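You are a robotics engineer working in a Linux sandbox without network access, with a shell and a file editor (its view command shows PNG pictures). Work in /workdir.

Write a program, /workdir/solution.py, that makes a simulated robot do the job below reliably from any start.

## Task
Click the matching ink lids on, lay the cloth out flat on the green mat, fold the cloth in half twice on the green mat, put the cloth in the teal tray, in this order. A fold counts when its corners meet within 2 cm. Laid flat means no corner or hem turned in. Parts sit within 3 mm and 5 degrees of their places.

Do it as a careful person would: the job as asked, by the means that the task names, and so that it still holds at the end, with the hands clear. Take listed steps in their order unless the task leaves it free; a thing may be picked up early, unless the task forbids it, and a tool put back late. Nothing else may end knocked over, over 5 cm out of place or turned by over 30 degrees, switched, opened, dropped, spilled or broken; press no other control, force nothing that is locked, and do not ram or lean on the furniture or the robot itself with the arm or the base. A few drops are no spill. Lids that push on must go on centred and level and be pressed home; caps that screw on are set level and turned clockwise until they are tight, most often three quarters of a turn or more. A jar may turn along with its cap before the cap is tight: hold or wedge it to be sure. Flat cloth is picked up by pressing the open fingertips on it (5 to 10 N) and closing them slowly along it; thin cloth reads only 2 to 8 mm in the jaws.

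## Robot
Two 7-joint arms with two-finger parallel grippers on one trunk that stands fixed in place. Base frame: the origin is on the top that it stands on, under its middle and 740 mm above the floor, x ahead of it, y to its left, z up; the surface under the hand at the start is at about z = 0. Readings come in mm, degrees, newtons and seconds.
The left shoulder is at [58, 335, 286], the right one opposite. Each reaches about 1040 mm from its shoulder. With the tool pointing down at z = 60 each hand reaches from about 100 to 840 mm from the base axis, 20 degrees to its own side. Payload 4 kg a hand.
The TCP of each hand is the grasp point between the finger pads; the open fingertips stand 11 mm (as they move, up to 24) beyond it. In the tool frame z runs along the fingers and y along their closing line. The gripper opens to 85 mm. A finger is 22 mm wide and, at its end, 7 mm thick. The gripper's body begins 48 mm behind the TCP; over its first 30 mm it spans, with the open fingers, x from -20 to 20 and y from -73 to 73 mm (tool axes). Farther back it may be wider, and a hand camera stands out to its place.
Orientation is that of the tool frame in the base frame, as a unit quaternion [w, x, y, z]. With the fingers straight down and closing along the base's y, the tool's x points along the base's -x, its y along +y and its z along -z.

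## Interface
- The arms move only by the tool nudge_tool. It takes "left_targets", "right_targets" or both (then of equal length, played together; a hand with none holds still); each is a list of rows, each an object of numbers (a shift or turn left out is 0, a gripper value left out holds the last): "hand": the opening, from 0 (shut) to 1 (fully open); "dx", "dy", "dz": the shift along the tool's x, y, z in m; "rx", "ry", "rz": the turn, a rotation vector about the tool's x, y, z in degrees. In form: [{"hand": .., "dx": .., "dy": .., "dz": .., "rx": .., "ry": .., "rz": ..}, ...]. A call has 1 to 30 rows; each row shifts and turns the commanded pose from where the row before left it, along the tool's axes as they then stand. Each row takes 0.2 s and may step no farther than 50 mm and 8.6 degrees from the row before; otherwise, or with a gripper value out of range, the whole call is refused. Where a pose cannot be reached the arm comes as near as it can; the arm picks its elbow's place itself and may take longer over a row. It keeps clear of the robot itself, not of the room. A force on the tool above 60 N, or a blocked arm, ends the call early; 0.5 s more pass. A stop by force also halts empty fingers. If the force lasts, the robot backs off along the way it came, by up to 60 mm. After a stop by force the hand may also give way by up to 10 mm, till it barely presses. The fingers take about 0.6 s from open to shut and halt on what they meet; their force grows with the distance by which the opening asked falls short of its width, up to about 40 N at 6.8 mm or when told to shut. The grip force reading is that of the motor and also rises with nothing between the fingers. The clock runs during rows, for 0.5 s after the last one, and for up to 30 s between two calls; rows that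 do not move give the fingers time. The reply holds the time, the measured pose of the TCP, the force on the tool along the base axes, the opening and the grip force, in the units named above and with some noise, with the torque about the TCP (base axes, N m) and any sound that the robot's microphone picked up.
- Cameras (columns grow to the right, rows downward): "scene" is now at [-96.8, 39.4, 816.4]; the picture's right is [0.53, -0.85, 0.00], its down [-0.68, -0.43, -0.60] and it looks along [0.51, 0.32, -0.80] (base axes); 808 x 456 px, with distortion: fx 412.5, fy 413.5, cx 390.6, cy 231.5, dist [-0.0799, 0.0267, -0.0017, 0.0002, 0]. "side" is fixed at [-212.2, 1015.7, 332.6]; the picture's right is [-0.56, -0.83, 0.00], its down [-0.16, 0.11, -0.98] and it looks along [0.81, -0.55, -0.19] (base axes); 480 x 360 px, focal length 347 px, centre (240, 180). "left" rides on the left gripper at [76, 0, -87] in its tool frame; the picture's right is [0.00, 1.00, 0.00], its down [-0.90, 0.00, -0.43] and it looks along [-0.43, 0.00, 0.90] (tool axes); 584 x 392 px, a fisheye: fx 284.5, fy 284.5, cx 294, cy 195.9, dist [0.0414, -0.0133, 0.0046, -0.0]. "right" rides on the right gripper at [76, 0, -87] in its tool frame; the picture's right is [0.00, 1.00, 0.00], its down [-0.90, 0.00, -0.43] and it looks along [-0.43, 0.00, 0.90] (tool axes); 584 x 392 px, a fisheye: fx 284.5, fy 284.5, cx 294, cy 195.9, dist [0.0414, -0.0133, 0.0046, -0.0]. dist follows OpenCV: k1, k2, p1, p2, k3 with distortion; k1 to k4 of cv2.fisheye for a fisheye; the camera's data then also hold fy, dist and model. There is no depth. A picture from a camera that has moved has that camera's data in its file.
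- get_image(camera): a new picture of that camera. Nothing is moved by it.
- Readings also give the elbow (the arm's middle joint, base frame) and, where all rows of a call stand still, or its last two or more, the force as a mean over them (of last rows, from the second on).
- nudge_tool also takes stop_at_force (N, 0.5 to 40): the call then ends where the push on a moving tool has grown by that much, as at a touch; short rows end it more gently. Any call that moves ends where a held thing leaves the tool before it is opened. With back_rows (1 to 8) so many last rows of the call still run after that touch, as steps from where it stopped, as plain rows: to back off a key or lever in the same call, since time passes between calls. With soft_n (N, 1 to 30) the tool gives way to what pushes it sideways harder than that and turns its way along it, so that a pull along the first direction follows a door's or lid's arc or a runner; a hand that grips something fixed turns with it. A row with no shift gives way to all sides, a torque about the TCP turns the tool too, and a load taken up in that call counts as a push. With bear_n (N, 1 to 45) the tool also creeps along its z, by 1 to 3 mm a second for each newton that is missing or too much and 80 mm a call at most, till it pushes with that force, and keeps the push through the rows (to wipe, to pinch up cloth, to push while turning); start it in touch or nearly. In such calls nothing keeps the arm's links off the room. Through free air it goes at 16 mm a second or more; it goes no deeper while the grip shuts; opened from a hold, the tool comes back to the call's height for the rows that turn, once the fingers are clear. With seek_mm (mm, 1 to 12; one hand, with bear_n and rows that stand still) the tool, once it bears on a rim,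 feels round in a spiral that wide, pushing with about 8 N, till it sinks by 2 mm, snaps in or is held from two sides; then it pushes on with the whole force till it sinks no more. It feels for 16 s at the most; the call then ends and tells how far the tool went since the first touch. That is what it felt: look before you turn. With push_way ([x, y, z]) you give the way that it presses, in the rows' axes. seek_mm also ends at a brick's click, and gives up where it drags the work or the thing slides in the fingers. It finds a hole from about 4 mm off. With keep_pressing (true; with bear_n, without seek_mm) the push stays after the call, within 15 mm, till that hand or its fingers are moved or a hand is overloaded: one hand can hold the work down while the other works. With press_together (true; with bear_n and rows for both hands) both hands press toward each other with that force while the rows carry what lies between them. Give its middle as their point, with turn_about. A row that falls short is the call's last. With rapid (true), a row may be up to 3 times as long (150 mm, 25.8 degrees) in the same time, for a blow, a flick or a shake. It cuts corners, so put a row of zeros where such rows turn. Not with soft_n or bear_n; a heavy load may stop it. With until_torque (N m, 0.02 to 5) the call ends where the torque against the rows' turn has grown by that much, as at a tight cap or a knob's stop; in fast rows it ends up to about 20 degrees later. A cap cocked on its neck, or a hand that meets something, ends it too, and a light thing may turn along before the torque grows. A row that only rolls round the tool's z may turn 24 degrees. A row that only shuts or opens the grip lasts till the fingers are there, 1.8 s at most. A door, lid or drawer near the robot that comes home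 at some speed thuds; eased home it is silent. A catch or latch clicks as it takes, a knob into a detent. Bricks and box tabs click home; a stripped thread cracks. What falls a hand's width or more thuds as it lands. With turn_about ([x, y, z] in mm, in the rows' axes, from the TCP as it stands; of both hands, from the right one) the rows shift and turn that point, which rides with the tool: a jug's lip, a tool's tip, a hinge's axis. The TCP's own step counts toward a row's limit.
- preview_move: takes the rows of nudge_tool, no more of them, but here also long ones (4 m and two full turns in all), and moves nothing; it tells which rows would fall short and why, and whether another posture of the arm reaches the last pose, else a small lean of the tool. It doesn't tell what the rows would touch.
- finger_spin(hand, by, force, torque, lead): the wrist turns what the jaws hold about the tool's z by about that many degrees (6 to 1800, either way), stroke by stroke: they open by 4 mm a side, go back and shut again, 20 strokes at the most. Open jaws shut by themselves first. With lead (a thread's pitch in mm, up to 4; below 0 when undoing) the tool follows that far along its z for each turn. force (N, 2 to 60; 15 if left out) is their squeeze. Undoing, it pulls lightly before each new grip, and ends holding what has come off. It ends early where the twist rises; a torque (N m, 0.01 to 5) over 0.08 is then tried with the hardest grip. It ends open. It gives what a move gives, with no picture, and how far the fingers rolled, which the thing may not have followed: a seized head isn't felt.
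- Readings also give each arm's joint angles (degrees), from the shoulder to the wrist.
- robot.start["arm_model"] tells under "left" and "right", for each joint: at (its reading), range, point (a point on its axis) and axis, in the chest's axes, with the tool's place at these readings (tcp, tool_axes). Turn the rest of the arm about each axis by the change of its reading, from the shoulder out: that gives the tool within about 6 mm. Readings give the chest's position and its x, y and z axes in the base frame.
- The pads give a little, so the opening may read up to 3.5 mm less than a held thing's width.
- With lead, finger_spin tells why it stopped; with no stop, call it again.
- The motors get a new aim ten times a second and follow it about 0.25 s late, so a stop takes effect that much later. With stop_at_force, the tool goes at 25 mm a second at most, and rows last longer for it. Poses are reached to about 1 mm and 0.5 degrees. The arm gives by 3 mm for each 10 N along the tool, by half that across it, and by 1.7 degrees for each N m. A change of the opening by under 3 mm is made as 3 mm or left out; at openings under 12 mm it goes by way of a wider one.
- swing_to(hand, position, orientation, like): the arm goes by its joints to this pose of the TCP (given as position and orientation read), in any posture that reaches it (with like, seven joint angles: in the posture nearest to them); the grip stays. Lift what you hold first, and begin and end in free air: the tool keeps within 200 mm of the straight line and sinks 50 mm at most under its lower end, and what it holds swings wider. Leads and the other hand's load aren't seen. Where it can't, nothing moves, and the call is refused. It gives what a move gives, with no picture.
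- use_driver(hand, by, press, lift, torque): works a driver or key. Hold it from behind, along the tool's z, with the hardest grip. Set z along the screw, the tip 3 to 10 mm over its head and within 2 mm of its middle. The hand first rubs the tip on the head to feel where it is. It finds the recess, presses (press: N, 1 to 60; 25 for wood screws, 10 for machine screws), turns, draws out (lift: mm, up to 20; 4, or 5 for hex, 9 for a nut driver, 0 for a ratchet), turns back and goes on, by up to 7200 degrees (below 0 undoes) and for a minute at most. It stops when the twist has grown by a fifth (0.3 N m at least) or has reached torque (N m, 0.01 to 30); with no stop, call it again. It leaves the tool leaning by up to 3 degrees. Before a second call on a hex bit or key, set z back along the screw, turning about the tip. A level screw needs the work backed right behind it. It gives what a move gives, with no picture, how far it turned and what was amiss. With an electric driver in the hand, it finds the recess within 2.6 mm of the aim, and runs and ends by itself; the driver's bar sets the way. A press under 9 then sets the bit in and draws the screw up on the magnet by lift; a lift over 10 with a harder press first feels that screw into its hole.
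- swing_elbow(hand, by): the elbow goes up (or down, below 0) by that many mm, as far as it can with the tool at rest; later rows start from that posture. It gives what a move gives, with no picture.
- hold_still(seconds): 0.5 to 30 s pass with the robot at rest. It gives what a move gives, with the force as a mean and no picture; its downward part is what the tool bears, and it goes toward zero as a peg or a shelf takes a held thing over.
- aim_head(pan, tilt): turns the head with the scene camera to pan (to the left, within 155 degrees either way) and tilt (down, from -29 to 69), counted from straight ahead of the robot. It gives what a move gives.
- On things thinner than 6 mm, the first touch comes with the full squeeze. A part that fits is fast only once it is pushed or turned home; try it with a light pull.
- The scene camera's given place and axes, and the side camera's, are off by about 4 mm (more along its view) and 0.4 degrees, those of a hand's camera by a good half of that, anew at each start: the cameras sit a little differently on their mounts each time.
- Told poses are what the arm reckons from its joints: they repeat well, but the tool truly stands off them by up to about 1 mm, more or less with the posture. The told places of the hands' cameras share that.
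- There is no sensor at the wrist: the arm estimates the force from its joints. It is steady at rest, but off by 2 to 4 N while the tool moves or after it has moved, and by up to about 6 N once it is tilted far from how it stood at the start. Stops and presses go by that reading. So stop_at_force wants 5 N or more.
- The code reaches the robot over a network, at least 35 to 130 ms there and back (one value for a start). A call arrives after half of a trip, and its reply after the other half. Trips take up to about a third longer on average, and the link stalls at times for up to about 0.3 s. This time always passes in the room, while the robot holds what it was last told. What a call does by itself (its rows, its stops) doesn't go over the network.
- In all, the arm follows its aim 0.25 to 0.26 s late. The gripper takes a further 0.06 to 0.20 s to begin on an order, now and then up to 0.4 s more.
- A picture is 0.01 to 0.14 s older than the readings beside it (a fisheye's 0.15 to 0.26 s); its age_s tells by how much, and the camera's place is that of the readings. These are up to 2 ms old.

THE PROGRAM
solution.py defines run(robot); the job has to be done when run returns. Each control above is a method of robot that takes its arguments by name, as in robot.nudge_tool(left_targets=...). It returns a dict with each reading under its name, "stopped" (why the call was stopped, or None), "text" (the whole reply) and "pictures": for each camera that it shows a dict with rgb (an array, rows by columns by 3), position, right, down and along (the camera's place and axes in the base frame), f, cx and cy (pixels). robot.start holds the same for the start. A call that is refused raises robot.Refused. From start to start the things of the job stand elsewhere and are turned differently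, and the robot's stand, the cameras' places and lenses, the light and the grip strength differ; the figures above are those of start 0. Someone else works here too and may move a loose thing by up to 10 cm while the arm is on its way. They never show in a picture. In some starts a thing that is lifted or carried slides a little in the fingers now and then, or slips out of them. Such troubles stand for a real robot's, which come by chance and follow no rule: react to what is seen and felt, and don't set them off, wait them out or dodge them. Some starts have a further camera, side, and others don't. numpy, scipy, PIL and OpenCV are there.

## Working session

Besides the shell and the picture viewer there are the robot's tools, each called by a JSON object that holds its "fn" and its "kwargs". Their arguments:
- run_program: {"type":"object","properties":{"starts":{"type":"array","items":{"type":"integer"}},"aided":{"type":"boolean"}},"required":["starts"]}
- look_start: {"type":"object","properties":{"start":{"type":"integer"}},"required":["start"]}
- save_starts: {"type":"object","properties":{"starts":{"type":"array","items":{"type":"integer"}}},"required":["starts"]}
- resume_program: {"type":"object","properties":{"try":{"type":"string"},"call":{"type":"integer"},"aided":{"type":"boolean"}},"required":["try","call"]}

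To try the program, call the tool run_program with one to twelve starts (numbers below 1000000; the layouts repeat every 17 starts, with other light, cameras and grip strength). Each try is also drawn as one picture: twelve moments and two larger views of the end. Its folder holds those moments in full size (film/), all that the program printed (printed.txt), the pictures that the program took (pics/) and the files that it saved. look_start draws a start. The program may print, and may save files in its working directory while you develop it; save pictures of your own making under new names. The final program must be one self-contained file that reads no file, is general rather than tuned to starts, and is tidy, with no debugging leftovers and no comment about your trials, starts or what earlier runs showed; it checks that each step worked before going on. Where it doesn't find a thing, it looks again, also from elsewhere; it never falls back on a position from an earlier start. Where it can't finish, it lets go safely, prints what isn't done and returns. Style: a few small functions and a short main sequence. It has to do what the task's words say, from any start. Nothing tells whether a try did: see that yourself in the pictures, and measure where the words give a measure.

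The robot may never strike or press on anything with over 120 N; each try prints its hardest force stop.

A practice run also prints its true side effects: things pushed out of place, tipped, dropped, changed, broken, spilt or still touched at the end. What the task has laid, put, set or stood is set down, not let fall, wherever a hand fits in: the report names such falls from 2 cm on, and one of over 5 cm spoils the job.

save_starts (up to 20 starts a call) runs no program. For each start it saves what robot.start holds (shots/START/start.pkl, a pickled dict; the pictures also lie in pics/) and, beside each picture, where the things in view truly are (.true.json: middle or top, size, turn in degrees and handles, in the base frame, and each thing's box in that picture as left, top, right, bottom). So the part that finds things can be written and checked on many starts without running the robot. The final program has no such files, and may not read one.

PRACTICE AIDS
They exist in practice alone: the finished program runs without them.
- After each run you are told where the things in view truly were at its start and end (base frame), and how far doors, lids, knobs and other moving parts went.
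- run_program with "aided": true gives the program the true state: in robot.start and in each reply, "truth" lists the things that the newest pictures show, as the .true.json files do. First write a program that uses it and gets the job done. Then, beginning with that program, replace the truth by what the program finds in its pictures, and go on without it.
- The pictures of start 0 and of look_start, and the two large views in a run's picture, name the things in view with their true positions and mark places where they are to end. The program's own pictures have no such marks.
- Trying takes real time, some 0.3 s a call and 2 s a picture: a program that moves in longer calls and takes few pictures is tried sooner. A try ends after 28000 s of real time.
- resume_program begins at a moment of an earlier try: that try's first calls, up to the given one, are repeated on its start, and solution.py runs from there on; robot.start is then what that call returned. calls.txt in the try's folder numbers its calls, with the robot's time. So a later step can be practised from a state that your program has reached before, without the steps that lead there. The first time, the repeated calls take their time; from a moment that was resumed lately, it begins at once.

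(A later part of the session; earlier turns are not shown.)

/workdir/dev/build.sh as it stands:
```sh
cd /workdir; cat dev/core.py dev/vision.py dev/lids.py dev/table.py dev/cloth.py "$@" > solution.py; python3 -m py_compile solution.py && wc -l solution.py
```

```bash
cd /workdir; cat dev/cloth.py
```

```text
# ---------------------------------------------------------------- looking round

CAMERA = (76, 0, -87)                        # a hand's camera, in the tool frame
PARKED = pose((330, -200), 220, 20)          # where the right hand waits
CLOTH = np.array([275., 312.])               # the cloth's sides, mm


def look_down(arms, xy, yaw, height):
    """A picture from the left hand's camera that has xy in the middle of its clear part."""
    for tilt in range(10, 60, 2):
        eye = np.r_[xy - height * np.tan(np.radians(tilt - 9.5)) * way(yaw), height]
        p = np.r_[eye - attitude(yaw, tilt).apply(CAMERA), yaw, tilt, 0]
        if reaches(L, p):
            break
    arms.raise_elbows()
    arms.insist({L: (p, 85), R: (PARKED, 85)})
    return arms.look(L)


def find_green(arms, name, z, sides):
    """Find the mat or the tray from afar, then measure it from above."""
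    for aside in (0, 120, -120):
        far = look_down(arms, way(45) * 850 + way(135) * aside, 45, 450)
        for picture in (far, None):
            rough = green_thing(picture or arms.look('scene'), (750, 600), z, sides)
            close = rough and green_thing(look_down(arms, rough.middle, rough.yaw, 470), rough.middle, z, sides)
            if close:
                return close
    raise Trouble(f'the {name} cannot be found')


def find_cloth(arms, mat, near, height=470, z=4):
    """Look for the cloth near a place, then elsewhere, till it is seen whole."""
    for xy in (near, mat.middle, mat.at(-300, -130), mat.at(0, -230), mat.at(-500, -100)):
        for _ in range(2):
            view = View(look_down(arms, xy, mat.yaw, height), xy, 300, z, 1.5)
            mask = cloth_mask(view, mat)
            if mask is None:
                break
            cloth = Cloth(view, mask)
            log('   cloth', mat.own(cloth.middle), f'{100 * cloth.area / CLOTH.prod():.0f}', cloth.whole, mat.own(cloth.corners()))  #DBG
            if cloth.whole and gap(cloth.middle, xy) < 120:
                return cloth
            xy, height = cloth.middle, 500
    raise Trouble('the cloth cannot be found')


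# ---------------------------------------------------------------- the block of ink pads

def find_block(arms, near):
    for aside in (0, 60, -60):
        ink = ink_things(look_down(arms, near + aside * way(135), 45, 400), LID_ON_PAD[1][1])
        if ink:
            return Frame(ink.middle, ink.yaw, BLOCK)
    raise Trouble('the block of ink pads cannot be found')


def move_block(arms, block, goal):
    """Take the block by its long sides and set it down with its middle at goal, turned as it was."""
    for _ in range(4):
        yaw = 20 + wrap(block.yaw - 20, 180)
        tilt = min(over(L, xy, 0, yaw)[4] for xy in (block.middle, goal))
        at = lambda xy, z, opening: (over(L, xy, z - sink(opening), yaw, tilt), opening)
        arms.go(L, at(block.middle, 70, 85))
        if arms.go(L, at(block.middle, 40, 85)) and arms.go(L, at(block.middle, 4, 85), step=5, stop_at_force=10):
            arms.go(L, at(block.middle, 3, 58), at(block.middle, 3, 58))
            arms.go(L, (arms.aim[L], 0))
            held = arms.aim[L]
            shift = np.r_[goal - block.middle, 0, 0, 0, 0]
            if abs(arms.opening(L) - BLOCK[1]) < 6:
                arms.go(L, held + [0, 0, 8, 0, 0, 0], held + shift + [0, 0, 8, 0, 0, 0], step=20)
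                arms.go(L, raised(arms.aim[L] - [0, 0, 11, 0, 0, 0], 0), step=2, stop_at_force=10)
        arms.go(L, (arms.aim[L], 85))
        arms.go(L, raised(arms.aim[L], 100))
        block = find_block(arms, goal)
        if gap(block.middle, goal) < 12:
            return block
    raise Trouble('the block of ink pads could not be moved')


def clear_mat(arms, mat, block, cloth):
    """If the block stands on the mat, set it beside it; returns where the block is then."""
    if mat.outside(rectangle(block.middle, block.yaw, *BLOCK)).min() > 5:
        return block
    spots = [mat.at(-mat.size[0] / 2 - a, b) for a in (125, 165) for b in (80, 110, 50)]
    return move_block(arms, block, max(spots, key=lambda xy: min(Frame(xy, block.yaw, BLOCK).outside(cloth.outline).min(), 50)))


# ---------------------------------------------------------------- handling cloth

PRESS = 6                                    # how far the fingertips are aimed into what they press on, mm
THICKNESS = 1.7                              # of one layer, mm
WALL = -325                                  # the hands stay to the left of this, in the mat's axes


def sink(opening):
    """How much higher the fingertips stand when open than when shut."""
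    return 13 * (opening / 85) ** 2.4


def over(hand, xy, z, yaw, tilt=0, roll=0):
    """The pose with the shut fingertips' lowest edge at xy, z, as near that tilt as the arm reaches."""
    poses = (pose(xy, z + 11 * abs(np.sin(np.radians(t))), yaw, t, roll) for t in sorted(range(-60, 75), key=lambda t: abs(t - tilt)))
    return next((p for p in poses if reaches(hand, p)), pose(xy, z, yaw, 30))


def leaning(hand, xy, z, yaw, opening=0):
    """The goal with the fingertips at xy, z, the tool leaning away from the shoulder as far as the reach asks."""
    axis = np.r_[way(heading(xy - SHOULDER[hand][:2]) - 90), 0]
    for lean in range(80):
        turn = Rotation.from_rotvec(axis * lean, degrees=True) * attitude(yaw, 0)
        low = np.abs(turn.as_matrix()[2, :2]) @ (11, opening / 2 + 6)
        turned, pitch, roll = turn.as_euler('ZYX', degrees=True)
        p = pose(xy, z + low - sink(opening), turned, -pitch, wrap(roll - 180))
        if np.linalg.norm(wrist(hand, p)) <= REACH[1]:
            break
    return p, opening


class Grip:
    """The fingertips of one hand on the cloth: where they meet, with which yaw and tilt, and from which opening."""

    def __init__(self, hand, xy, yaw, tilt=0, opening=50, floor=2):
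        self.hand, self.xy, self.yaw, self.opening, self.floor = hand, xy, yaw, opening, floor
        self.tilt = over(hand, xy, floor - 15, yaw, tilt)[4]

    def at(self, z, opening=0, shift=0, roll=0):
        """The goal that has the fingertips so high above the floor, and shifted so far."""
        return over(self.hand, self.xy + shift, self.floor + z - sink(opening), self.yaw, self.tilt, roll), opening

    def closing(self, share, z=-PRESS):
        """The goal with this share of the opening left."""
        return self.at(z, share * self.opening if share > 0.25 else 0)


class Hook(Grip):
    """A grip across a hem: the inner finger stands on the cloth, the outer one pushes the hem up against it."""

    def __init__(self, hand, hem, out, yaw, bite, layers):
        tilt = over(hand, hem, -15, yaw)[4]
        super().__init__(hand, hem - bite * out, yaw, tilt, bite + 9, 2 + layers * THICKNESS / 2)
        self.out, self.step = out, layers * THICKNESS * np.sign(out @ way(yaw - 90))

    def closing(self, share, z=-PRESS):
        width = share * self.opening
        roll = np.clip(np.degrees(self.step / (width + 7)), -6, 6)
        return self.at(z, width if width > 12 else 0, width / 2 * self.out, roll)


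def pinch(arms, grips):
    """Press the open fingertips on the cloth and close them along it; true if all hands hold cloth."""
    at = lambda share, z=-PRESS: {g.hand: g.closing(share, z) for g in grips}
    if arms.halted(at(1, 110), at(1, 50)) or arms.halted(at(1, 14), at(1), step=25):
        return False
    log('NOTE', [arms.reading[g.hand + '_force'] for g in grips])  #DBG
    arms.move(*map(at, np.linspace(0.9, 0, 10)))
    log('GRIP', [(arms.opening(g.hand), g.tilt) for g in grips])  #DBG
    return holds_cloth(arms, grips)


def holds_cloth(arms, grips):
    return all(1 < arms.opening(g.hand) < 20 for g in grips)


def unpinch(arms, grips):
    """Undo a pinch: press down, open the fingertips along the cloth and lift them."""
    stages = [{g.hand: g.closing(share) for g in grips} for share in np.linspace(0.3, 1, 8)]
    if not arms.halted({g.hand: g.closing(0) for g in grips}, step=15):
        arms.insist(stages[0])
        arms.move(*stages[1:])
    let_go(arms, [g.hand for g in grips], grips[0].opening)


def let_go(arms, hands, opening):
    arms.insist({hand: (arms.aim[hand], opening) for hand in hands})
    arms.insist({hand: raised(arms.aim[hand], 130) for hand in hands}, step=30)


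def drag(arms, mat, strokes):
    """Slide the cloth under the shut fingertips; strokes has a start and a shift for each hand used."""
    grips = {}
    for hand, (start, shift) in strokes.items():
        yaw = mat.yaw if len(strokes) > 1 else heading(start - SHOULDER[hand][:2])
        grips[Grip(hand, start, yaw, over(hand, start + shift, -4, yaw)[4], floor=0)] = shift
    at = lambda share, z: {g.hand: g.at(z + 2 * (mat.outside(g.xy + share * shift) < 5), 0, share * shift) for g, shift in grips.items()}
    if not (arms.halted(at(0, 110), at(0, 45)) or arms.halted(at(0, 8), at(0, -0.5), step=20)):
        arms.move(*(at(share, -0.5) for share in (0.25, 0.5, 0.75, 1)), step=10)
    arms.insist({hand: raised(arms.aim[hand], 80) for hand in strokes})


# ---------------------------------------------------------------- laying the cloth out

def off_block(xy, yaw, block):
    """The place nearest xy at which the open fingers don't touch the block."""
    while block.outside(rectangle(xy, yaw, 22, 66)).min() < 6:
        xy = xy + 2 * unit(xy - block.at(np.clip(block.own(xy)[0], -80, 80), 0))
    return xy


def facing(cloth, mat, ends):
    """The way that a side of the cloth faces, as the nearest of the mat's own axes."""
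    out = way(heading(ends[1] - ends[0]) + 90)
    a, b = mat.axes @ out * np.sign(out @ (np.mean(ends, 0) - cloth.middle))
    return np.array([np.sign(a), 0] if abs(a) > abs(b) else [0, np.sign(b)])


def clear_grip(mat, block, hand, xy, yaw, tilt):
    """A grip near xy that keeps the fingers off the block and the wrist off the wall."""
    a, b = mat.own(off_block(xy, yaw, block))
    xy = mat.at(a, max(b, WALL))
    for turn in np.linspace(wrap(yaw - mat.yaw), 0, 10):
        grip = Grip(hand, xy, mat.yaw + turn, tilt, P['opening'], 2 * (mat.outside(xy) < 0))
        if mat.own((wrist(hand, grip.at(0)[0]) + SHOULDER[hand])[:2])[1] > WALL - 1:
            break
    return grip


def spread(arms, mat, block, ends, out, span):
    """Take the cloth at the ends of a side, let it hang and draw it out flat the way that side faces.

    A side that runs along the mat is drawn across the mat; one that runs across it, along the free table beside it.
    """
    along = np.abs(out[::-1])
    ends = dict(zip((R, L), sorted(ends, key=lambda xy: mat.own(xy) @ along)))
    turn = wrap(heading(ends[L] - ends[R]) - heading(along @ mat.axes))
    lane = np.clip(mat.own(rectangle(block.middle, block.yaw, *BLOCK))[:, 1].min() - 175, -180, -140)
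    finish = {(0, 1): (span / 2 - 145, 165), (0, -1): (span / 2 - 145, -190), (-1, 0): (-520, lane), (1, 0): (-230, lane)}[tuple(out)]
    place = lambda hand, back, span: mat.at(*(finish - back * out + (1 if hand == L else -1) * span / 2 * along))
    yaws = {R: mat.yaw, L: mat.yaw + 45 * along[1]}
    tilts = {hand: over(hand, place(hand, 0, span), -10, yaws[hand], 15 * along[0])[4] for hand in yaws}
    grips = [clear_grip(mat, block, hand, xy, yaws[hand] + turn, min(tilts[hand], P['tilt'])) for hand, xy in ends.items()]
    hang = lambda back, z, span: {hand: over(hand, place(hand, back, span), z, yaws[hand], tilts[hand]) for hand in yaws}
    if not pinch(arms, grips):
        return let_go(arms, yaws, 50)
    slack = min(max(gap(*ends.values()), 170), span)
    apart = (slack - gap(*ends.values())) / 2 * unit(ends[L] - ends[R])
    arms.move({g.hand: g.at(130, 0, apart if g.hand == L else -apart) for g in grips}, step=35)
    arms.insist(hang(200, 325, slack), hang(320, 325, slack), step=35)
    if not arms.move(hang(320, 325, span), step=4, stop_at_force=7):
        span = gap(arms.tip(L), arms.tip(R)) - 25
    log('SPAN', span)  #DBG
    arms.raise_elbows()
    arms.insist(hang(300, 270, span), hang(90, 55, span), hang(0, 12, span), step=30)
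    unpinch(arms, [Grip(hand, place(hand, 0, span), yaws[hand], tilts[hand], P['release'], 2 * (out[1] > 0)) for hand in yaws])


def best_side(cloth, mat, last):
    """The side to take next: with square corners, in reach, and not the one that was just held."""
    corners = cloth.corners()

    def merit(ends):
        out = facing(cloth, mat, ends)
        reach = min(over(R, xy, -10, mat.yaw)[4] for xy in ends) <= 55 and mat.own(ends)[:, 1].min() > WALL - 30
        worth = sum(map(cloth.squareness, ends)) + 0.15 * abs(out[1]) - 0.3 * (out @ last > 0) + 2 * reach
        log('   side', out, np.array([cloth.squareness(e) * 100 for e in ends]), gap(*ends), round(worth, 2))  #DBG
        return worth

    return max((corners[[i - 1, i]] for i in range(4)), key=merit)


def flat_frame(cloth, mat):
    """The rectangle that the cloth would cover if its straight hems stayed where they are."""
    def misfit(p):
        outside = Frame(p[:2], p[2], size).outside(cloth.outline[::3])
        return np.sum(np.maximum(outside - 2, 0) / 3 - 1 / (1 + (outside / 4) ** 2))

    around = Frame.round(cloth.outline, mat.yaw)
    size = CLOTH if around.size[0] < 296 else CLOTH[::-1]
    fits = [optimize.minimize(misfit, np.r_[around.at(*(size - around.size) / 2 * sign), around.yaw], method='Powell')
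            for sign in product((-1, 1), repeat=2)]
    best = min(fits, key=lambda fit: fit.fun).x
    return Frame(best[:2], best[2], size)


def flaws(cloth, frame):
    """Where the outline falls short of the flat cloth's: by how much, the place and the way out; worst first."""
    found = []
    for a, b in product((-1, 0, 1), repeat=2):
        if a or b:
            ideal, outward = frame.at(*frame.size / 2 * (a, b)), unit(np.array([a, b]) @ frame.axes)
            edge = cloth.outline[gap(cloth.outline, ideal).argmin()]
            found.append(((ideal - edge) @ outward - 3 * abs(a * b), edge, outward))
    return sorted(found, key=lambda flaw: -flaw[0])


def lies_flat(cloth):
    """Whether the outline is four straight hems of their full lengths."""
    corners = cloth.corners()
    sides = gap(corners, np.roll(corners, 1, 0))
    short = min((np.tile(size, 2) - sides).max() for size in (CLOTH, CLOTH[::-1]))
    bent = max(abs(cv2.pointPolygonTest(np.float32(corners), tuple(map(float, xy)), True)) for xy in cloth.outline[::3])
    log('   flat?', sides, short, bent)  #DBG
    return short < 14 and bent < 11


def place_for(frame, mat):
    """Where on the mat the flat cloth belongs: at its near right corner, which both hands reach best."""
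    return Frame(mat.at(*(frame.size - mat.size) / 2 + (22, 20)), mat.yaw, frame.size)


def in_place(cloth, mat):
    own = mat.own(cloth.corners())
    return mat.outside(cloth.outline).max() < -5 and np.sort(own[:, 0])[1] < -145


def pull_onto_mat(arms, mat, cloth, frame):
    """Pull the cloth to its place by the side that faces that way; a hem tucked under behind rolls out."""
    goal = place_for(frame, mat)
    a, b = mat.own(goal.middle) - mat.own(frame.middle)
    if abs(b) > 0.7 * abs(a) or abs(a) < 15:
        places = {hand: (frame.size / 2 - 18) * (end, np.sign(b)) for hand, end in ((R, -1), (L, 1))}
        tips = {hand: cloth.outline[gap(cloth.outline, frame.at(*place * 1.2)).argmin()] for hand, place in places.items()}
        drag(arms, mat, {hand: (cloth.within(tips[hand], 22), goal.at(*place) - frame.at(*place)) for hand, place in places.items()})
    else:
        edge = cloth.outline[gap(cloth.outline, frame.at(np.sign(a) * frame.size[0] / 2, 0)).argmin()]
        drag(arms, mat, {L: (cloth.within(edge, 14), np.array([a, b]) @ mat.axes)})


def smooth(arms, mat, cloth):
    """Pull the cloth to its place and stroke out what falls short, for as long as that helps."""
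    worst = np.inf
    for _ in range(P['rounds']):
        flat = lies_flat(cloth)
        if cloth.area < 0.62 * CLOTH.prod() or mat.outside(cloth.middle) > 0 or flat and in_place(cloth, mat):
            break
        frame = flat_frame(cloth, mat)
        found = flaws(cloth, frame)
        log('FLAWS', mat.own(frame.middle), frame.yaw - mat.yaw, frame.size, [(round(f[0]), frame.own(frame.middle + f[2]).round().astype(int).tolist()) for f in found])  #DBG
        if flat or gap(frame.middle, place_for(frame, mat).middle) > 40:
            pull_onto_mat(arms, mat, cloth, frame)
        elif found[0][0] > worst - 2:
            break
        else:
            worst = found[0][0]
            for short, edge, outward in found[:2]:
                if short > max(5, worst / 2):
                    drag(arms, mat, {L: (edge - 14 * outward, (short + 6) * outward)})
        cloth = find_cloth(arms, mat, mat.middle)
    return cloth


def lay_flat(arms, mat, block, cloth):
    out = np.zeros(2)
    for _ in range(P['passes']):
        if cloth.area < 0.42 * CLOTH.prod():
            side = cloth.horns()
            ends, span = [cloth.within(end, 22) for end in side], 230
            out = facing(cloth, mat, side)
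        else:
            side = best_side(cloth, mat, out)
            out = facing(cloth, mat, side)
            along = unit(side[1] - side[0])
            inward = way(heading(along) + 90)
            ends = side + P['inset'] * inward + [18 * along, -18 * along]
            span = CLOTH[int(gap(*side) > 290)] - 36 - P['slack']
        log('PASS', out, [mat.own(e).round().tolist() for e in ends])  #DBG
        spread(arms, mat, block, ends, out, span)
        cloth = smooth(arms, mat, find_cloth(arms, mat, mat.at(-10, 50 * out[1]) if out[1] else mat.at(-390, -170)))
        if lies_flat(cloth) and in_place(cloth, mat):
            return cloth
    raise Trouble('the cloth does not lie flat')


# ---------------------------------------------------------------- folding

def peek(arms, what):  #DBG
    if P.get('peek'): arms.look('side'); report(arms, 'PEEK ' + what)  #DBG


def report(arms, what):  #DBG
    if 'cloth' not in arms.truth: return log(what)  #DBG
    k, m = np.array(arms.truth['cloth']['own_corners'], float), Frame(np.array(arms.truth['green mat']['top'][:2]), 45, (380, 360))  #DBG
    d = gap(k[:, None], k[None]); pairs = min(((d[0, 1], d[2, 3]), (d[0, 3], d[1, 2])), key=max)  #DBG
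    log(what, np.c_[m.own(k[:, :2]), k[:, 2]].round().astype(int).tolist(), 'pairs', np.array(pairs).round(), 'all', round(d.max()), 'open', arms.truth['cloth']['lies_open'])  #DBG


def named_corners(cloth, mat):
    """The corners of the outline: near right, far right, far left, near left."""
    corners = cloth.corners()
    return np.roll(corners, -mat.own(corners).sum(1).argmin(), 0)


def turn_page(arms, hooks, goals, height, reach, brush):
    """Take a hem, turn it over to the goals like a page and brush it flat with the rear fingers."""
    if not pinch(arms, hooks):
        return let_go(arms, [h.hand for h in hooks], 45)
    ends = [goal + reach * h.out for h, goal in zip(hooks, goals)]
    arc = lambda share, z: {h.hand: leaning(h.hand, h.xy + share * (end - h.xy), height + z, h.yaw) for h, end in zip(hooks, ends)}
    on = lambda way, z, opening: {h.hand: leaning(h.hand, end - (way + opening / 2) * h.out, z, h.yaw, opening) for h, end in zip(hooks, ends)}
    arms.insist(arc(0.02, 25), arc(0.12, 52), arc(0.3, 70), arc(0.45, 66), arc(0.7, 38), arc(0.9, 10), arc(1, 0), step=17)
    peek(arms, 'end')  #DBG
    arms.insist(on(0, height, 20))
    arms.insist(on(0, brush, 55))
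    arms.move(on(55, brush, 55), step=8)
    arms.move(on(65, 90, 55))


def fold_first(arms, mat, cloth):
    """Turn the right hem onto the left one with both hands."""
    c = named_corners(cloth, mat)
    along = unit(c[1] + c[2] - c[0] - c[3])
    right, inset = way(heading(along) - 90), P['inset1'] * along
    hooks = [Hook(hand, hem, right, heading(along), P['bite1'], 1) for hand, hem in ((R, c[0] + inset), (L, c[1] - inset))]
    log('CORNERS', mat.own(c))  #DBG
    turn_page(arms, hooks, [c[3] + inset, c[2] - inset], 14, 47, P['brush1'])


def fold_second(arms, mat, strip):
    """Turn the far end of the strip onto the near one."""
    c = named_corners(strip, mat)
    along = unit(c[1] + c[2] - c[0] - c[3])
    aside = P['aside'] * way(heading(along) + 90)
    hook = Hook(L, (c[1] + c[2]) / 2 + aside, along, heading(along) - 90, P['bite2'], 2)
    log('CORNERS', mat.own(c))  #DBG
    turn_page(arms, [hook], [(c[0] + c[3]) / 2 + aside], 15, 43, P['brush2'])


def move_to_tray(arms, mat, tray, packet):
    """Take the packet by its four corners, let it hang and lay it in the tray along its diagonal."""
    frame = Frame.round(packet.outline, mat.yaw)
    corner, drop = named_corners(packet, mat)[3], np.hypot(*frame.size) - 10
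    hook = Hook(L, corner, way(frame.yaw + 135), frame.yaw + 45, P['bite3'], 4)
    out, end = way(tray.yaw + P['lay']), tray.at(*frame.size / 2 * (-1, 1))
    at = lambda back, z, opening=0: {L: leaning(L, end - back * out, z, tray.yaw + 45, opening)}
    log('CORNERS', mat.own(named_corners(packet, mat)))  #DBG
    if not pinch(arms, [hook]):
        return let_go(arms, [L], 60)
    peek(arms, 'hooked')  #DBG
    arms.insist({L: hook.at(50)}, {L: hook.at(drop + 25, 0, -30 * hook.out)}, at(140, drop + 35), step=28)
    peek(arms, 'hang')  #DBG
    arms.insist(at(140, drop - 25), at(95, 0.4 * drop), at(40, 12), step=15)
    arms.insist(at(32, 9, 20))
    arms.insist(at(22, 6, 45))
    arms.move(at(22, 50, 45), at(22, 120, 45), step=15)
```

```bash
cd /workdir; cat dev/core.py dev/vision.py dev/table.py
```

```text
import pickle  #DBG
import time  #DBG
from itertools import combinations, product

import cv2
import numpy as np
from scipy import ndimage, optimize
from scipy.spatial.transform import Rotation

_log = open('log.txt', 'w')  #DBG
def log(*a): _log.write(' '.join(str(np.round(v, 1).tolist() if isinstance(v, (np.ndarray, float)) else v) for v in a) + '\n'); _log.flush()  #DBG

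L, R = 'left', 'right'
SHOULDER = {L: np.array([58., 335., 286.]), R: np.array([58., -335., 286.])}
WRIST_BACK = 310            # from the TCP to the wrist, mm
UPPER_ARM, FOREARM = 420, 314
REACH = (256, 720)          # usable distance of the wrist from the shoulder, mm
FINGERTIP = 24              # how far the shut fingertips stand beyond the TCP, mm


class Trouble(Exception):
    """A step did not go as it should."""


# ---------------------------------------------------------------- geometry

def unit(v):
    return np.asarray(v, float) / np.linalg.norm(v)


def way(degrees):
    return np.array([np.cos(np.radians(degrees)), np.sin(np.radians(degrees))])


def heading(v):
    return np.degrees(np.arctan2(v[1], v[0]))


def wrap(angle, period=360):
    return (angle + period / 2) % period - period / 2


def gap(a, b):
    return np.linalg.norm(np.subtract(a, b), axis=-1)


def attitude(yaw, tilt, roll=0.0):
    """Fingers down with the camera on the side yaw; tilt leans the fingertips to that side, roll to its left."""
    return Rotation.from_euler('ZYX', [yaw, -tilt, 180 + roll], degrees=True)


def pose(xy, z, yaw, tilt=0.0, roll=0.0, beyond=FINGERTIP):
    """The pose (x, y, z, yaw, tilt, roll) whose point so far beyond the TCP lies at xy, z."""
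    tcp = np.array([*xy, z]) - attitude(yaw, tilt, roll).apply([0, 0, beyond])
    return np.array([*tcp, yaw, tilt, roll])


def wrist(hand, p):
    """Where the wrist is in pose p, seen from the shoulder."""
    return p[:3] - attitude(*p[3:]).apply([0, 0, WRIST_BACK]) - SHOULDER[hand]


def elbow_circle(w):
    """The middle of the circle on which the elbow lies for a wrist at w, and the way to its top."""
    along = (w @ w + UPPER_ARM ** 2 - FOREARM ** 2) / (2 * w @ w) * w
    return along, unit([0, 0, 1] - w[2] * w / (w @ w)) * np.sqrt(max(UPPER_ARM ** 2 - along @ along, 1))


def reaches(hand, p):
    """Whether the arm can take pose p with its elbow up and its wrist not bent too far."""
    w = wrist(hand, p)
    bend = unit(w - sum(elbow_circle(w))) @ attitude(*p[3:]).apply([0, 0, 1])
    return REACH[0] <= np.linalg.norm(w) <= REACH[1] and abs(wrap(p[3] - heading(w))) < 135 and bend > -0.2


def unwound(hand, p):
    """The same pose, its yaw counted so that the last joint stays within its range."""
    outward = heading(wrist(hand, p))
    return np.array([*p[:3], outward + wrap(p[3] - outward), *p[4:]])


def kept_in_reach(hand, p):
    """Pose p, shifted level towards or away from the shoulder if the arm can't get there."""
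    w = wrist(hand, p)
    span = np.clip(np.linalg.norm(w), REACH[0] - 2, REACH[1] + 6)
    level = unit(w[:2]) * np.sqrt(max(span ** 2 - w[2] ** 2, 1))
    return p + np.r_[level - w[:2], 0, 0, 0, 0]


def row(a, b, opening):
    """The row of nudge_tool that leads from pose a to pose b."""
    back = attitude(*a[3:]).inv()
    values = [*back.apply((b - a)[:3]) / 1000, *(back * attitude(*b[3:])).as_rotvec(degrees=True)]
    step = dict(zip(('dx', 'dy', 'dz', 'rx', 'ry', 'rz'), map(float, values)))
    return step if opening is None else {**step, 'hand': float(opening) / 85}


# ---------------------------------------------------------------- the arms

class Arms:
    """The robot, with the poses that its hands were last told to take."""

    def __init__(self, robot):
        self.robot = robot
        self.reading = robot.start
        self.aim = {hand: self.pose(hand) for hand in SHOULDER}
        self.heard = ''
        self.n = 0  #DBG
        self.truth = {t['name']: t for t in robot.start.get('truth', [])}  #DBG
        self.rng = np.random.default_rng(int(abs(robot.start['left_position'][0] * 1000 + robot.start['right_position'][2] * 10 + robot.start['left_position'][1] * 77)))  #DBG

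    def pose(self, hand):
        w, x, y, z = self.reading[hand + '_orientation']
        yaw, pitch, roll = Rotation.from_quat([x, y, z, w]).as_euler('ZYX', degrees=True)
        return unwound(hand, np.array([*self.reading[hand + '_position'], yaw, -pitch, wrap(roll - 180)]))

    def tip(self, hand):
        p = self.pose(hand)
        return p[:3] + attitude(*p[3:]).apply([0, 0, FINGERTIP])

    def opening(self, hand):
        return self.reading[hand + '_grip_width']

    def look(self, camera):
        reply = self.robot.get_image(camera=camera)  #DBG
        self.n += 1  #DBG
        self.truth.update({t['name']: t for t in reply.get('truth', [])})  #DBG
        c = self.truth.get('cloth', {})  #DBG
        log(f'[{self.n}] picture {camera}', c.get('own_corners'), c.get('lies_open'), c.get('top_z'))  #DBG
        pickle.dump((reply['pictures'][camera], self.truth, {k: v for k, v in self.reading.items() if k not in ('pictures', 'truth', 'arm_model')}), open(f'look{self.n:03d}_{camera}.pkl', 'wb'))  #DBG
        return reply['pictures'][camera]  #DBG
        return self.robot.get_image(camera=camera)['pictures'][camera]

    def nudge(self, rows, **options):
        self.reading = self.robot.nudge_tool(**{hand + '_targets': rows[hand] for hand in rows}, **options)
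        self.heard += ''.join(line for line in self.reading['text'].splitlines() if line.startswith('heard'))
        self.n += 1  #DBG
        r = self.reading  #DBG
        log(f"[{self.n}] t={r['time_s']}", *[f"{h[0]} n={len(rows[h])} p={np.round(self.pose(h), 1).tolist()} F={r[h + '_force']} w={r[h + '_grip_width']} gf={r[h + '_finger_force']}" for h in rows], [l[:170] for l in r['text'].split('\n') if not l.startswith(('left_', 'right_', 'left joints', 'right joints', 'time_s', 'chest', 'head'))] or '')  #DBG

    def move(self, *stages, step=45.0, **options):
        """Pass through the stages, each {hand: pose or (pose, opening)}; true if the hands arrived."""
        rows = {hand: [] for hand in stages[0]}
        for stage in stages:
            goals = {hand: goal if isinstance(goal, tuple) else (goal, None) for hand, goal in stage.items()}
            for poses in self._path({hand: unwound(hand, p) for hand, (p, _) in goals.items()}, step):
                for hand, p in poses.items():
                    rows[hand].append(row(self.aim[hand], p, goals[hand][1]))
                    self.aim[hand] = p
        for first in range(0, len(rows[hand]), 30):
            self.nudge({hand: rows[hand][first:first + 30] for hand in rows}, **options)
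            if self.reading['stopped']:
                break
        astray = [hand for hand in rows if self.reading['stopped'] or self._astray(hand)]
        for hand in astray:
            log('   resync', hand, self.pose(hand) - self.aim[hand])  #DBG
            self.aim[hand] = self.pose(hand)
        return not astray

    def go(self, hand, *goals, **options):
        return self.move(*({hand: goal} for goal in goals), **options)

    def halted(self, *stages, **options):
        """Move; true if something stopped the move."""
        self.move(*stages, **options)
        return bool(self.reading['stopped'])

    def insist(self, *stages, **options):
        """Move, and go on to the last stage if the move ended only because the cloth left a hand."""
        arrived = self.move(*stages, **options)
        for _ in range(2):
            if not arrived and 'left the tool' in (self.reading['stopped'] or ''):
                arrived = self.move(stages[-1], **options)
        return arrived

    def ease(self, hand):
        """Take the push off a hand that bears on something, leaving it where it is."""
        push = max(self.reading[hand + '_force'][2] - 3, 0)
        self.aim[hand] = self.pose(hand) - [0, 0, 0.3 * push, 0, 0, 0]
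        self.go(hand, self.pose(hand))
        self.aim[hand] = self.pose(hand)

    def raise_elbows(self):
        """Bring back up an elbow that has swung out sideways, where it could meet the room."""
        for hand in SHOULDER:
            middle, top = elbow_circle(wrist(hand, self.pose(hand)))
            elbow = self.reading[hand + '_elbow'] - SHOULDER[hand] - middle
            if unit(elbow) @ unit(top) < 0.9:
                self.reading = self.robot.swing_elbow(hand=hand, by=float(max(top[2] - elbow[2], 10)))
                self.n += 1  #DBG
                log(f'[{self.n}] ELBOW', hand, elbow, top, self.reading[hand + '_elbow'] - SHOULDER[hand] - middle, self.reading[hand + '_joint angles'], self.reading['text'][-300:].replace('\n', ' '))  #DBG

    def _astray(self, hand):
        give = 3 + 0.5 * np.linalg.norm(self.reading[hand + '_force'])
        return np.abs(self.pose(hand) - self.aim[hand]).max() > give

    def _path(self, goals, step):
        """Evenly spaced poses from the present aims to the goals, none too far from the one before."""
        for count in range(1, 400):
            path = [{hand: kept_in_reach(hand, self.aim[hand] + (goal - self.aim[hand]) * t)
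                     for hand, goal in goals.items()} for t in np.linspace(0, 1, count + 1)[1:]]
            moves = np.diff([[self.aim[hand] for hand in goals]] + [list(p.values()) for p in path], axis=0)
            if np.linalg.norm(moves[..., :3], axis=-1).max() <= step and np.linalg.norm(moves[..., 3:], axis=-1).max() <= 8:
                return path
        raise Trouble('no way to that pose')


# ---------------------------------------------------------------- seeing

HUES = {'red': (-28, 28, 0.28), 'green': (-143, -100, 0.12), 'blue': (115, 185, 0.12),
        'mat': (-178, -143, 0.2), 'wood': (-100, -32, 0.17)}   # from, to, least saturation


def project(picture, points):
    """The pixels at which a picture shows these points; NaN for those behind the camera."""
    rays = np.asarray(points, float) - picture['position']
    x, y, z = (rays @ np.asarray(picture[axis]) for axis in ('right', 'down', 'along'))
    k = list(picture.get('dist', [0] * 5))
    z = np.where(z > 1, z, np.nan)
    if picture.get('model') == 'fisheye':
        r = np.hypot(x, y) + 1e-9
        t = np.arctan2(r, z)
        scale = t * np.polyval([*k[3::-1], 1], t * t) / r
        u, v = x * scale, y * scale
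    else:
        x, y = x / z, y / z
        r2 = np.where(x * x + y * y < 3, x * x + y * y, np.nan)
        scale = np.polyval([k[4], k[1], k[0], 1], r2)
        u = x * scale + 2 * k[2] * x * y + k[3] * (r2 + 2 * x * x)
        v = y * scale + 2 * k[3] * x * y + k[2] * (r2 + 2 * y * y)
    return picture['cx'] + picture['f'] * u, picture['cy'] + picture.get('fy', picture['f']) * v


class View:
    """A picture redrawn as a map of the level plane at height z, round a centre."""

    def __init__(self, picture, centre, half, z, grain=1.0):
        self.eye, self.z, self.grain = np.asarray(picture['position'], float), z, grain
        self.origin = np.asarray(centre[:2], float) - half
        ticks = np.arange(0, 2 * half, grain)
        self.xy = self.origin + np.dstack(np.meshgrid(ticks, ticks))
        u, v = project(picture, np.dstack([self.xy, np.full(self.xy.shape[:2], z)]))
        u, v = (np.nan_to_num(c, nan=-9).astype(np.float32) for c in (u, v))
        rgb = cv2.GaussianBlur(picture['rgb'].astype(np.float32), (0, 0), 0.6)
        self.rgb = cv2.remap(rgb, u, v, cv2.INTER_LINEAR)
        self.seen = (u > 1) & (v > 1) & (u < rgb.shape[1] - 2) & (v < rgb.shape[0] - 2)
        if picture.get('model') == 'fisheye':
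            du, dv = (u - picture['cx']) / picture['f'], (v - picture['cy']) / picture['f']
            self.seen &= (np.hypot(du, dv) < 1.03) & ((dv < 0.11) | ((abs(du) < 0.28) & (dv < 0.5)))
        r, self.light, b = np.moveaxis(np.log(self.rgb + 4), 2, 0)
        self.redness, self.blueness = r - self.light, b - self.light

    def coloured(self, name):
        low, high, least = HUES[name]
        hue = np.degrees(np.arctan2(self.blueness, self.redness))
        return (self.seen & ((hue - low) % 360 < high - low) & (self.rgb.max(2) > 25)
                & (np.hypot(self.redness, self.blueness) > least))

    def disc(self, diameter):
        return cv2.getStructuringElement(cv2.MORPH_ELLIPSE, (int(diameter / self.grain) | 1,) * 2)

    def tidied(self, mask, bridge, least):
        """The mask without gaps under bridge mm and without parts thinner than least mm."""
        mask = cv2.morphologyEx(mask.astype(np.uint8), cv2.MORPH_CLOSE, self.disc(bridge))
        return cv2.morphologyEx(mask, cv2.MORPH_OPEN, self.disc(least)) > 0

    def blobs(self, mask, smallest, largest):
        """The connected parts of a mask whose area in square mm is in the range, large ones first."""
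        labels, count = ndimage.label(mask)
        areas = np.bincount(labels.ravel(), minlength=count + 1) * self.grain ** 2
        return [labels == i for i in np.argsort(-areas) if i and smallest <= areas[i] <= largest]

    def at(self, mask, xy):
        """The values of a map at these places."""
        col, line = np.moveaxis((np.asarray(xy) - self.origin) / self.grain, -1, 0)
        return ndimage.map_coordinates(mask.astype(np.float32), [np.atleast_1d(line), np.atleast_1d(col)], order=1)

    def drawn(self, xy, z):
        """Where the map shows a point that is at height z."""
        return self.eye[:2] + (xy - self.eye[:2]) * (self.eye[2] - self.z) / (self.eye[2] - z)

    def inside(self, points):
        """How far each place of the map lies within the hull of the points, in mm."""
        hull = cv2.convexHull(np.float32(points))[:, 0]
        sides = np.roll(hull, -1, 0) - hull
        inward = sides[:, ::-1] * [-1, 1] / (np.linalg.norm(sides, axis=1, keepdims=True) + 1e-9)
        return (self.xy @ inward.T - (hull * inward).sum(1)).min(2)


def rectangle(centre, yaw, length, width):
    return np.array([centre + a * length / 2 * way(yaw) + b * width / 2 * way(yaw + 90)
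                     for a, b in ((1, 1), (-1, 1), (-1, -1), (1, -1))])


# ---------------------------------------------------------------- mat, tray and cloth in pictures

class Frame:
    """A level rectangle. Its own axes: a along yaw, b to the left of that."""

    def __init__(self, middle, yaw, size):
        self.middle, self.yaw, self.size = np.asarray(middle, float), yaw, np.asarray(size, float)
        self.axes = np.array([way(yaw), way(yaw + 90)])

    @classmethod
    def round(cls, points, yaw):
        """The smallest rectangle round the points, its first axis within 45 degrees of yaw."""
        yaw += wrap(cv2.minAreaRect(np.float32(points))[2] - yaw, 90)
        own = points @ np.array([way(yaw), way(yaw + 90)]).T
        low, high = own.min(0), own.max(0)
        return cls((low + high) / 2 @ np.array([way(yaw), way(yaw + 90)]), yaw, high - low)

    def at(self, a, b):
        return self.middle + np.array([a, b]) @ self.axes

    def own(self, xy):
        return (xy - self.middle) @ self.axes.T

    def outside(self, xy):
        """How far points lie outside the rectangle; below 0 within it."""
        return (np.abs(self.own(xy)) - self.size / 2).max(-1)


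def green_thing(picture, near, z, sides):
    """The green or teal rectangle with sides in that range whose top is at height z, or None."""
    view = View(picture, near, 450, z, 2.0)
    green = view.seen & (view.redness < -0.1) & (view.blueness > 1.3 * view.redness)
    for least in (21, 3):
        for part in view.blobs(view.tidied(green, 5, least), 3e3, 2e5):
            frame = Frame.round(view.xy[part], heading(view.xy[part].mean(0)))
            if sides[0] < frame.size.min() and frame.size.max() < sides[1]:
                log('   green', frame.middle, frame.yaw, frame.size)  #DBG
                return frame


def cloth_mask(view, mat):
    """The largest pale patch on the table that has neither the wood's colour nor the mat's."""
    a, b = np.moveaxis(mat.own(view.xy), 2, 0)
    table = view.seen & (b < mat.size[1] / 2 + 20) & (b > -400) & (a < 440)
    chroma = np.dstack([view.redness, view.blueness])
    wood = np.median(chroma[table & view.coloured('wood')], 0)
    green = table & (view.redness < -0.15)
    green = np.median(chroma[green], 0) if green.sum() > 500 else wood - (0.6, -0.2)
    pale = table & (view.blueness > 0.6 * wood[1]) & (view.redness > 0.4 * green[0]) & (view.redness < wood[0] + 0.1)
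    core = view.blobs(view.tidied(pale & (view.blueness < 0.15), 1, 25), 3000, 2e5)
    if not core:
        return None
    off = gap(chroma, np.median(chroma[core[0]], 0))
    mask = table & (off < np.minimum(0.6 * gap(chroma, wood), gap(chroma, green))) & (off < 0.3)
    labels, _ = ndimage.label(ndimage.binary_fill_holes(view.tidied(view.tidied(mask, 1, 5), 5, 9)))
    mask = labels == np.bincount(labels[core[0] & (labels > 0)], minlength=2).argmax()
    beyond = mat.outside(view.xy)
    return mask & (beyond < -4) if (mask & (beyond > 0)).sum() * view.grain ** 2 < 600 else mask


class Cloth:
    """The outline of the cloth as seen from above."""

    def __init__(self, view, mask):
        self.view, self.mask = view, mask
        line = max(cv2.findContours(mask.astype(np.uint8), cv2.RETR_EXTERNAL, cv2.CHAIN_APPROX_NONE)[0], key=len)[:, 0]
        self.outline = view.xy[line[:, 1], line[:, 0]]
        self.middle, self.area = view.xy[mask].mean(0), mask.sum() * view.grain ** 2
        self.whole = not (ndimage.binary_dilation(mask, iterations=3) & ~ndimage.binary_erosion(view.seen)).any()

    def within(self, tip, depth):
        """The place on the cloth so far in from a tip of its outline."""
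        near = self.view.xy[self.mask & (gap(self.view.xy, tip) < 45)]
        return tip + depth * unit(near.mean(0) - tip)

    def squareness(self, tip):
        """How well the outline at a tip matches a square corner, from 0 to 1."""
        inward = heading(self.within(tip, 1) - tip)
        rays = self.view.xy - (tip - 3 * way(inward))
        near = np.linalg.norm(rays, axis=2) < 70
        wedge = (rays @ way(inward - 45) > 0) & (rays @ way(inward + 45) > 0)
        return (near & wedge & self.mask).sum() / (near & (wedge | self.mask)).sum()

    def corners(self):
        """The four points of the outline that span most, counterclockwise."""
        hull = cv2.approxPolyDP(cv2.convexHull(np.float32(self.outline)), 2, True)[:, 0]
        return np.array(max(combinations(hull, 4), key=lambda four: cv2.contourArea(np.array(four))), float)

    def horns(self):
        """The two tips on either side of the deepest bay of the outline."""
        ends = np.sort(cv2.convexHull(np.float32(self.outline), returnPoints=False)[:, 0])
        stretches = [self.outline.take(range(i, j + 1), 0, mode='wrap') for i, j in zip(ends, [*ends[1:], ends[0] + len(self.outline)])]
        depth = lambda s: np.abs((s - s[0]) @ way(heading(s[-1] - s[0]) + 90)).max()
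        bay = max(stretches, key=lambda s: depth(s) + min(gap(s[0], s[-1]) - 130, 0))
        return bay[[0, -1]]
```

```bash
cd /workdir; bash dev/build.sh dev/m1.py; cat dev/story.py; cat dev/grid.py; cat dev/seq.py
```

```text
1089 solution.py
# python3 dev/story.py RUN : short account of each start
import sys,glob,re,ast,numpy as np
for d in sorted(glob.glob(f'runs/{sys.argv[1]}_*'),key=lambda d:int(d.split('start')[1])):
    if len(sys.argv)>2 and d.split('start')[1] not in sys.argv[2].split(','): continue
    out=[];last=None;n=0
    for l in open(d+'/log.txt'):
        m=re.match(r'\[(\d+)\]',l)
        if m: n=m.group(1)
        if l.startswith('PARAM'): P=ast.literal_eval(l[6:]); out.append(' '.join(f'{k}={v if not isinstance(v,list) else str(v[-1]).replace(" ","")}' for k,v in P.items() if k in P.get('show',P))+'\n   ')
        elif 'picture left' in l and '[[' in l:
            m=re.search(r'(\[\[.*\]\]) (\S+) (\S+)',l); last=np.array(eval(m.group(1)))
        elif l.startswith('   cloth'): out.append(f"{n}:{l.split(']')[1].split()[0]}")
        elif l.startswith('PASS'): out.append('P'+{'[-1.0, 0.0]':'-a','[1.0, 0.0]':'+a','[0.0, 1.0]':'+b','[0.0, -1.0]':'-b'}[re.match(r'PASS (\[.*?\])',l).group(1).replace('-0.0','0.0')])
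        elif l.startswith('GRIP'): out.append('g'+'/'.join(re.findall(r'(?:GRIP |\[\(|, \()([\d.]+)',l)))
        elif 'left the tool' in l: out.append('SLIP')
        elif 'leant' in l or 'blocked' in l or '60 N' in l and 'passed' in l: out.append('KNOCK@'+n)
        elif l.startswith('STAGE') or l.startswith('FAILED'):
            out.append(l.strip().replace('STAGE ','\n    ').replace(', ',',').replace('.0',''))
    print(d.split('_')[1],' '.join(out))
# one row per start: python3 dev/grid.py 036 [cams] [size] [starts] [skip]
import sys,glob,pickle,os,re,numpy as np,cv2
sys.path.insert(0,'/workdir/dev')
from geo import project
from top import top
run=sys.argv[1]; cams=sys.argv[2].split(','); S=int(sys.argv[3])
dirs=[f'runs/{run}_start{s}' for s in sys.argv[4].split(',')] if len(sys.argv)>4 and sys.argv[4]!='-' else sorted(glob.glob(f'runs/{run}_*'),key=lambda d:int(d.split('start')[1]))
sl=slice(*[int(x) if x else None for x in sys.argv[5].split(':')]) if len(sys.argv)>5 else slice(None)
half=int(sys.argv[6]) if len(sys.argv)>6 else 220
def crop(f):
    cam,truth,_=pickle.load(open(f,'rb')); c=truth['cloth']
    if f.endswith('left.pkl'): return cv2.resize(top(f,half,2*half/S),(S,S))
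    uv=project(cam,np.array(c['own_corners']+[c['centre']],float)); m=uv[-1]
    r=max(np.abs(uv-m).max()*1.25,60); s=S/(2*r)
    im=cv2.warpAffine(cam['rgb'][:,:,::-1],np.array([[s,0,S/2-s*m[0]],[0,s,S/2-s*m[1]]]),(S,S),flags=cv2.INTER_CUBIC)
    for i,q in enumerate(uv[:4]):
        pt=tuple(((q-m)*s+S/2).astype(int).tolist()); cv2.circle(im,pt,2,(0,0,255),-1); cv2.putText(im,str(i),(pt[0]+4,pt[1]),0,0.45,(0,0,255),1)
    lab=f.split('/')[-2][9:]+' '+os.path.basename(f)[4:-4]
    cv2.putText(im,lab,(4,14),0,0.45,(0,0,0),3); cv2.putText(im,lab,(4,14),0,0.45,(0,255,255),1); return im
rows=[[crop(f) for f in [f for f in sorted(glob.glob(d+'/look*')) if f[:-4].split('_')[-1] in cams][sl]] for d in dirs]
rows=[r for r in rows if r]; n=max(map(len,rows)); per=max(1,(1700//S)//n)
rows=[r+[r[0]*0]*(n-len(r)) for r in rows]
while len(rows)%per: rows.append([rows[0][0]*0]*n)
cv2.imwrite('/tmp/a.png',np.vstack([np.hstack(sum(rows[i:i+per],[])) for i in range(0,len(rows),per)]))
# python3 dev/seq.py SIZE run_dir... : all looks of resumed runs, cropped round the cloth; prints the PEEK/STAGE/GRIP lines
import pickle,cv2,numpy as np,sys,glob,re
sys.path.insert(0,'/workdir/dev'); from geo import project
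from top import top
S=int(sys.argv[1]); rows=[]
def crop(f):
    pic,truth,_=pickle.load(open(f,'rb')); c=truth['cloth']
    if f.endswith('left.pkl'): return cv2.resize(top(f,170,340/S),(S,S))
    uv=project(pic,np.array(c['own_corners']+[c['centre']],float)); m=uv[-1]
    rr=max(np.abs(uv-m).max()*1.3,55); s=S/(2*rr)
    im=cv2.warpAffine(pic['rgb'][:,:,::-1],np.array([[s,0,S/2-s*m[0]],[0,s,S/2-s*m[1]]]),(S,S),flags=cv2.INTER_CUBIC)
    for i,q in enumerate(uv[:4]):
        pt=tuple(((q-m)*s+S/2).astype(int).tolist()); cv2.circle(im,pt,2,(0,0,255),-1); cv2.putText(im,str(i),(pt[0]+4,pt[1]),0,0.45,(0,0,255),1)
    cv2.putText(im,f[5:8]+' '+f.split('look')[1][:-4],(4,14),0,0.45,(0,255,255),1); return im
n=1800//S
for r in sys.argv[2:]:
    d=glob.glob(f'runs/{r}*')[0]
    for l in open(d+'/log.txt'):
        if re.match('PEEK|STAGE|GRIP|FAILED|NOTE',l): print(l.rstrip().replace('np.float64',''))
        elif 'stopped in' in l or 'leant' in l: print(l[:8],l[l.index("['") if "['" in l else l.index('["'):][:170])
    ims=[crop(f) for f in sorted(glob.glob(d+'/look*')) if not f.endswith('001_scene.pkl')]
    ims+=[ims[0]*0]*(-len(ims)%n); rows+=[np.hstack(ims[i:i+n]) for i in range(0,len(ims),n)]
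cv2.imwrite('/tmp/a.png',np.vstack(rows))
```

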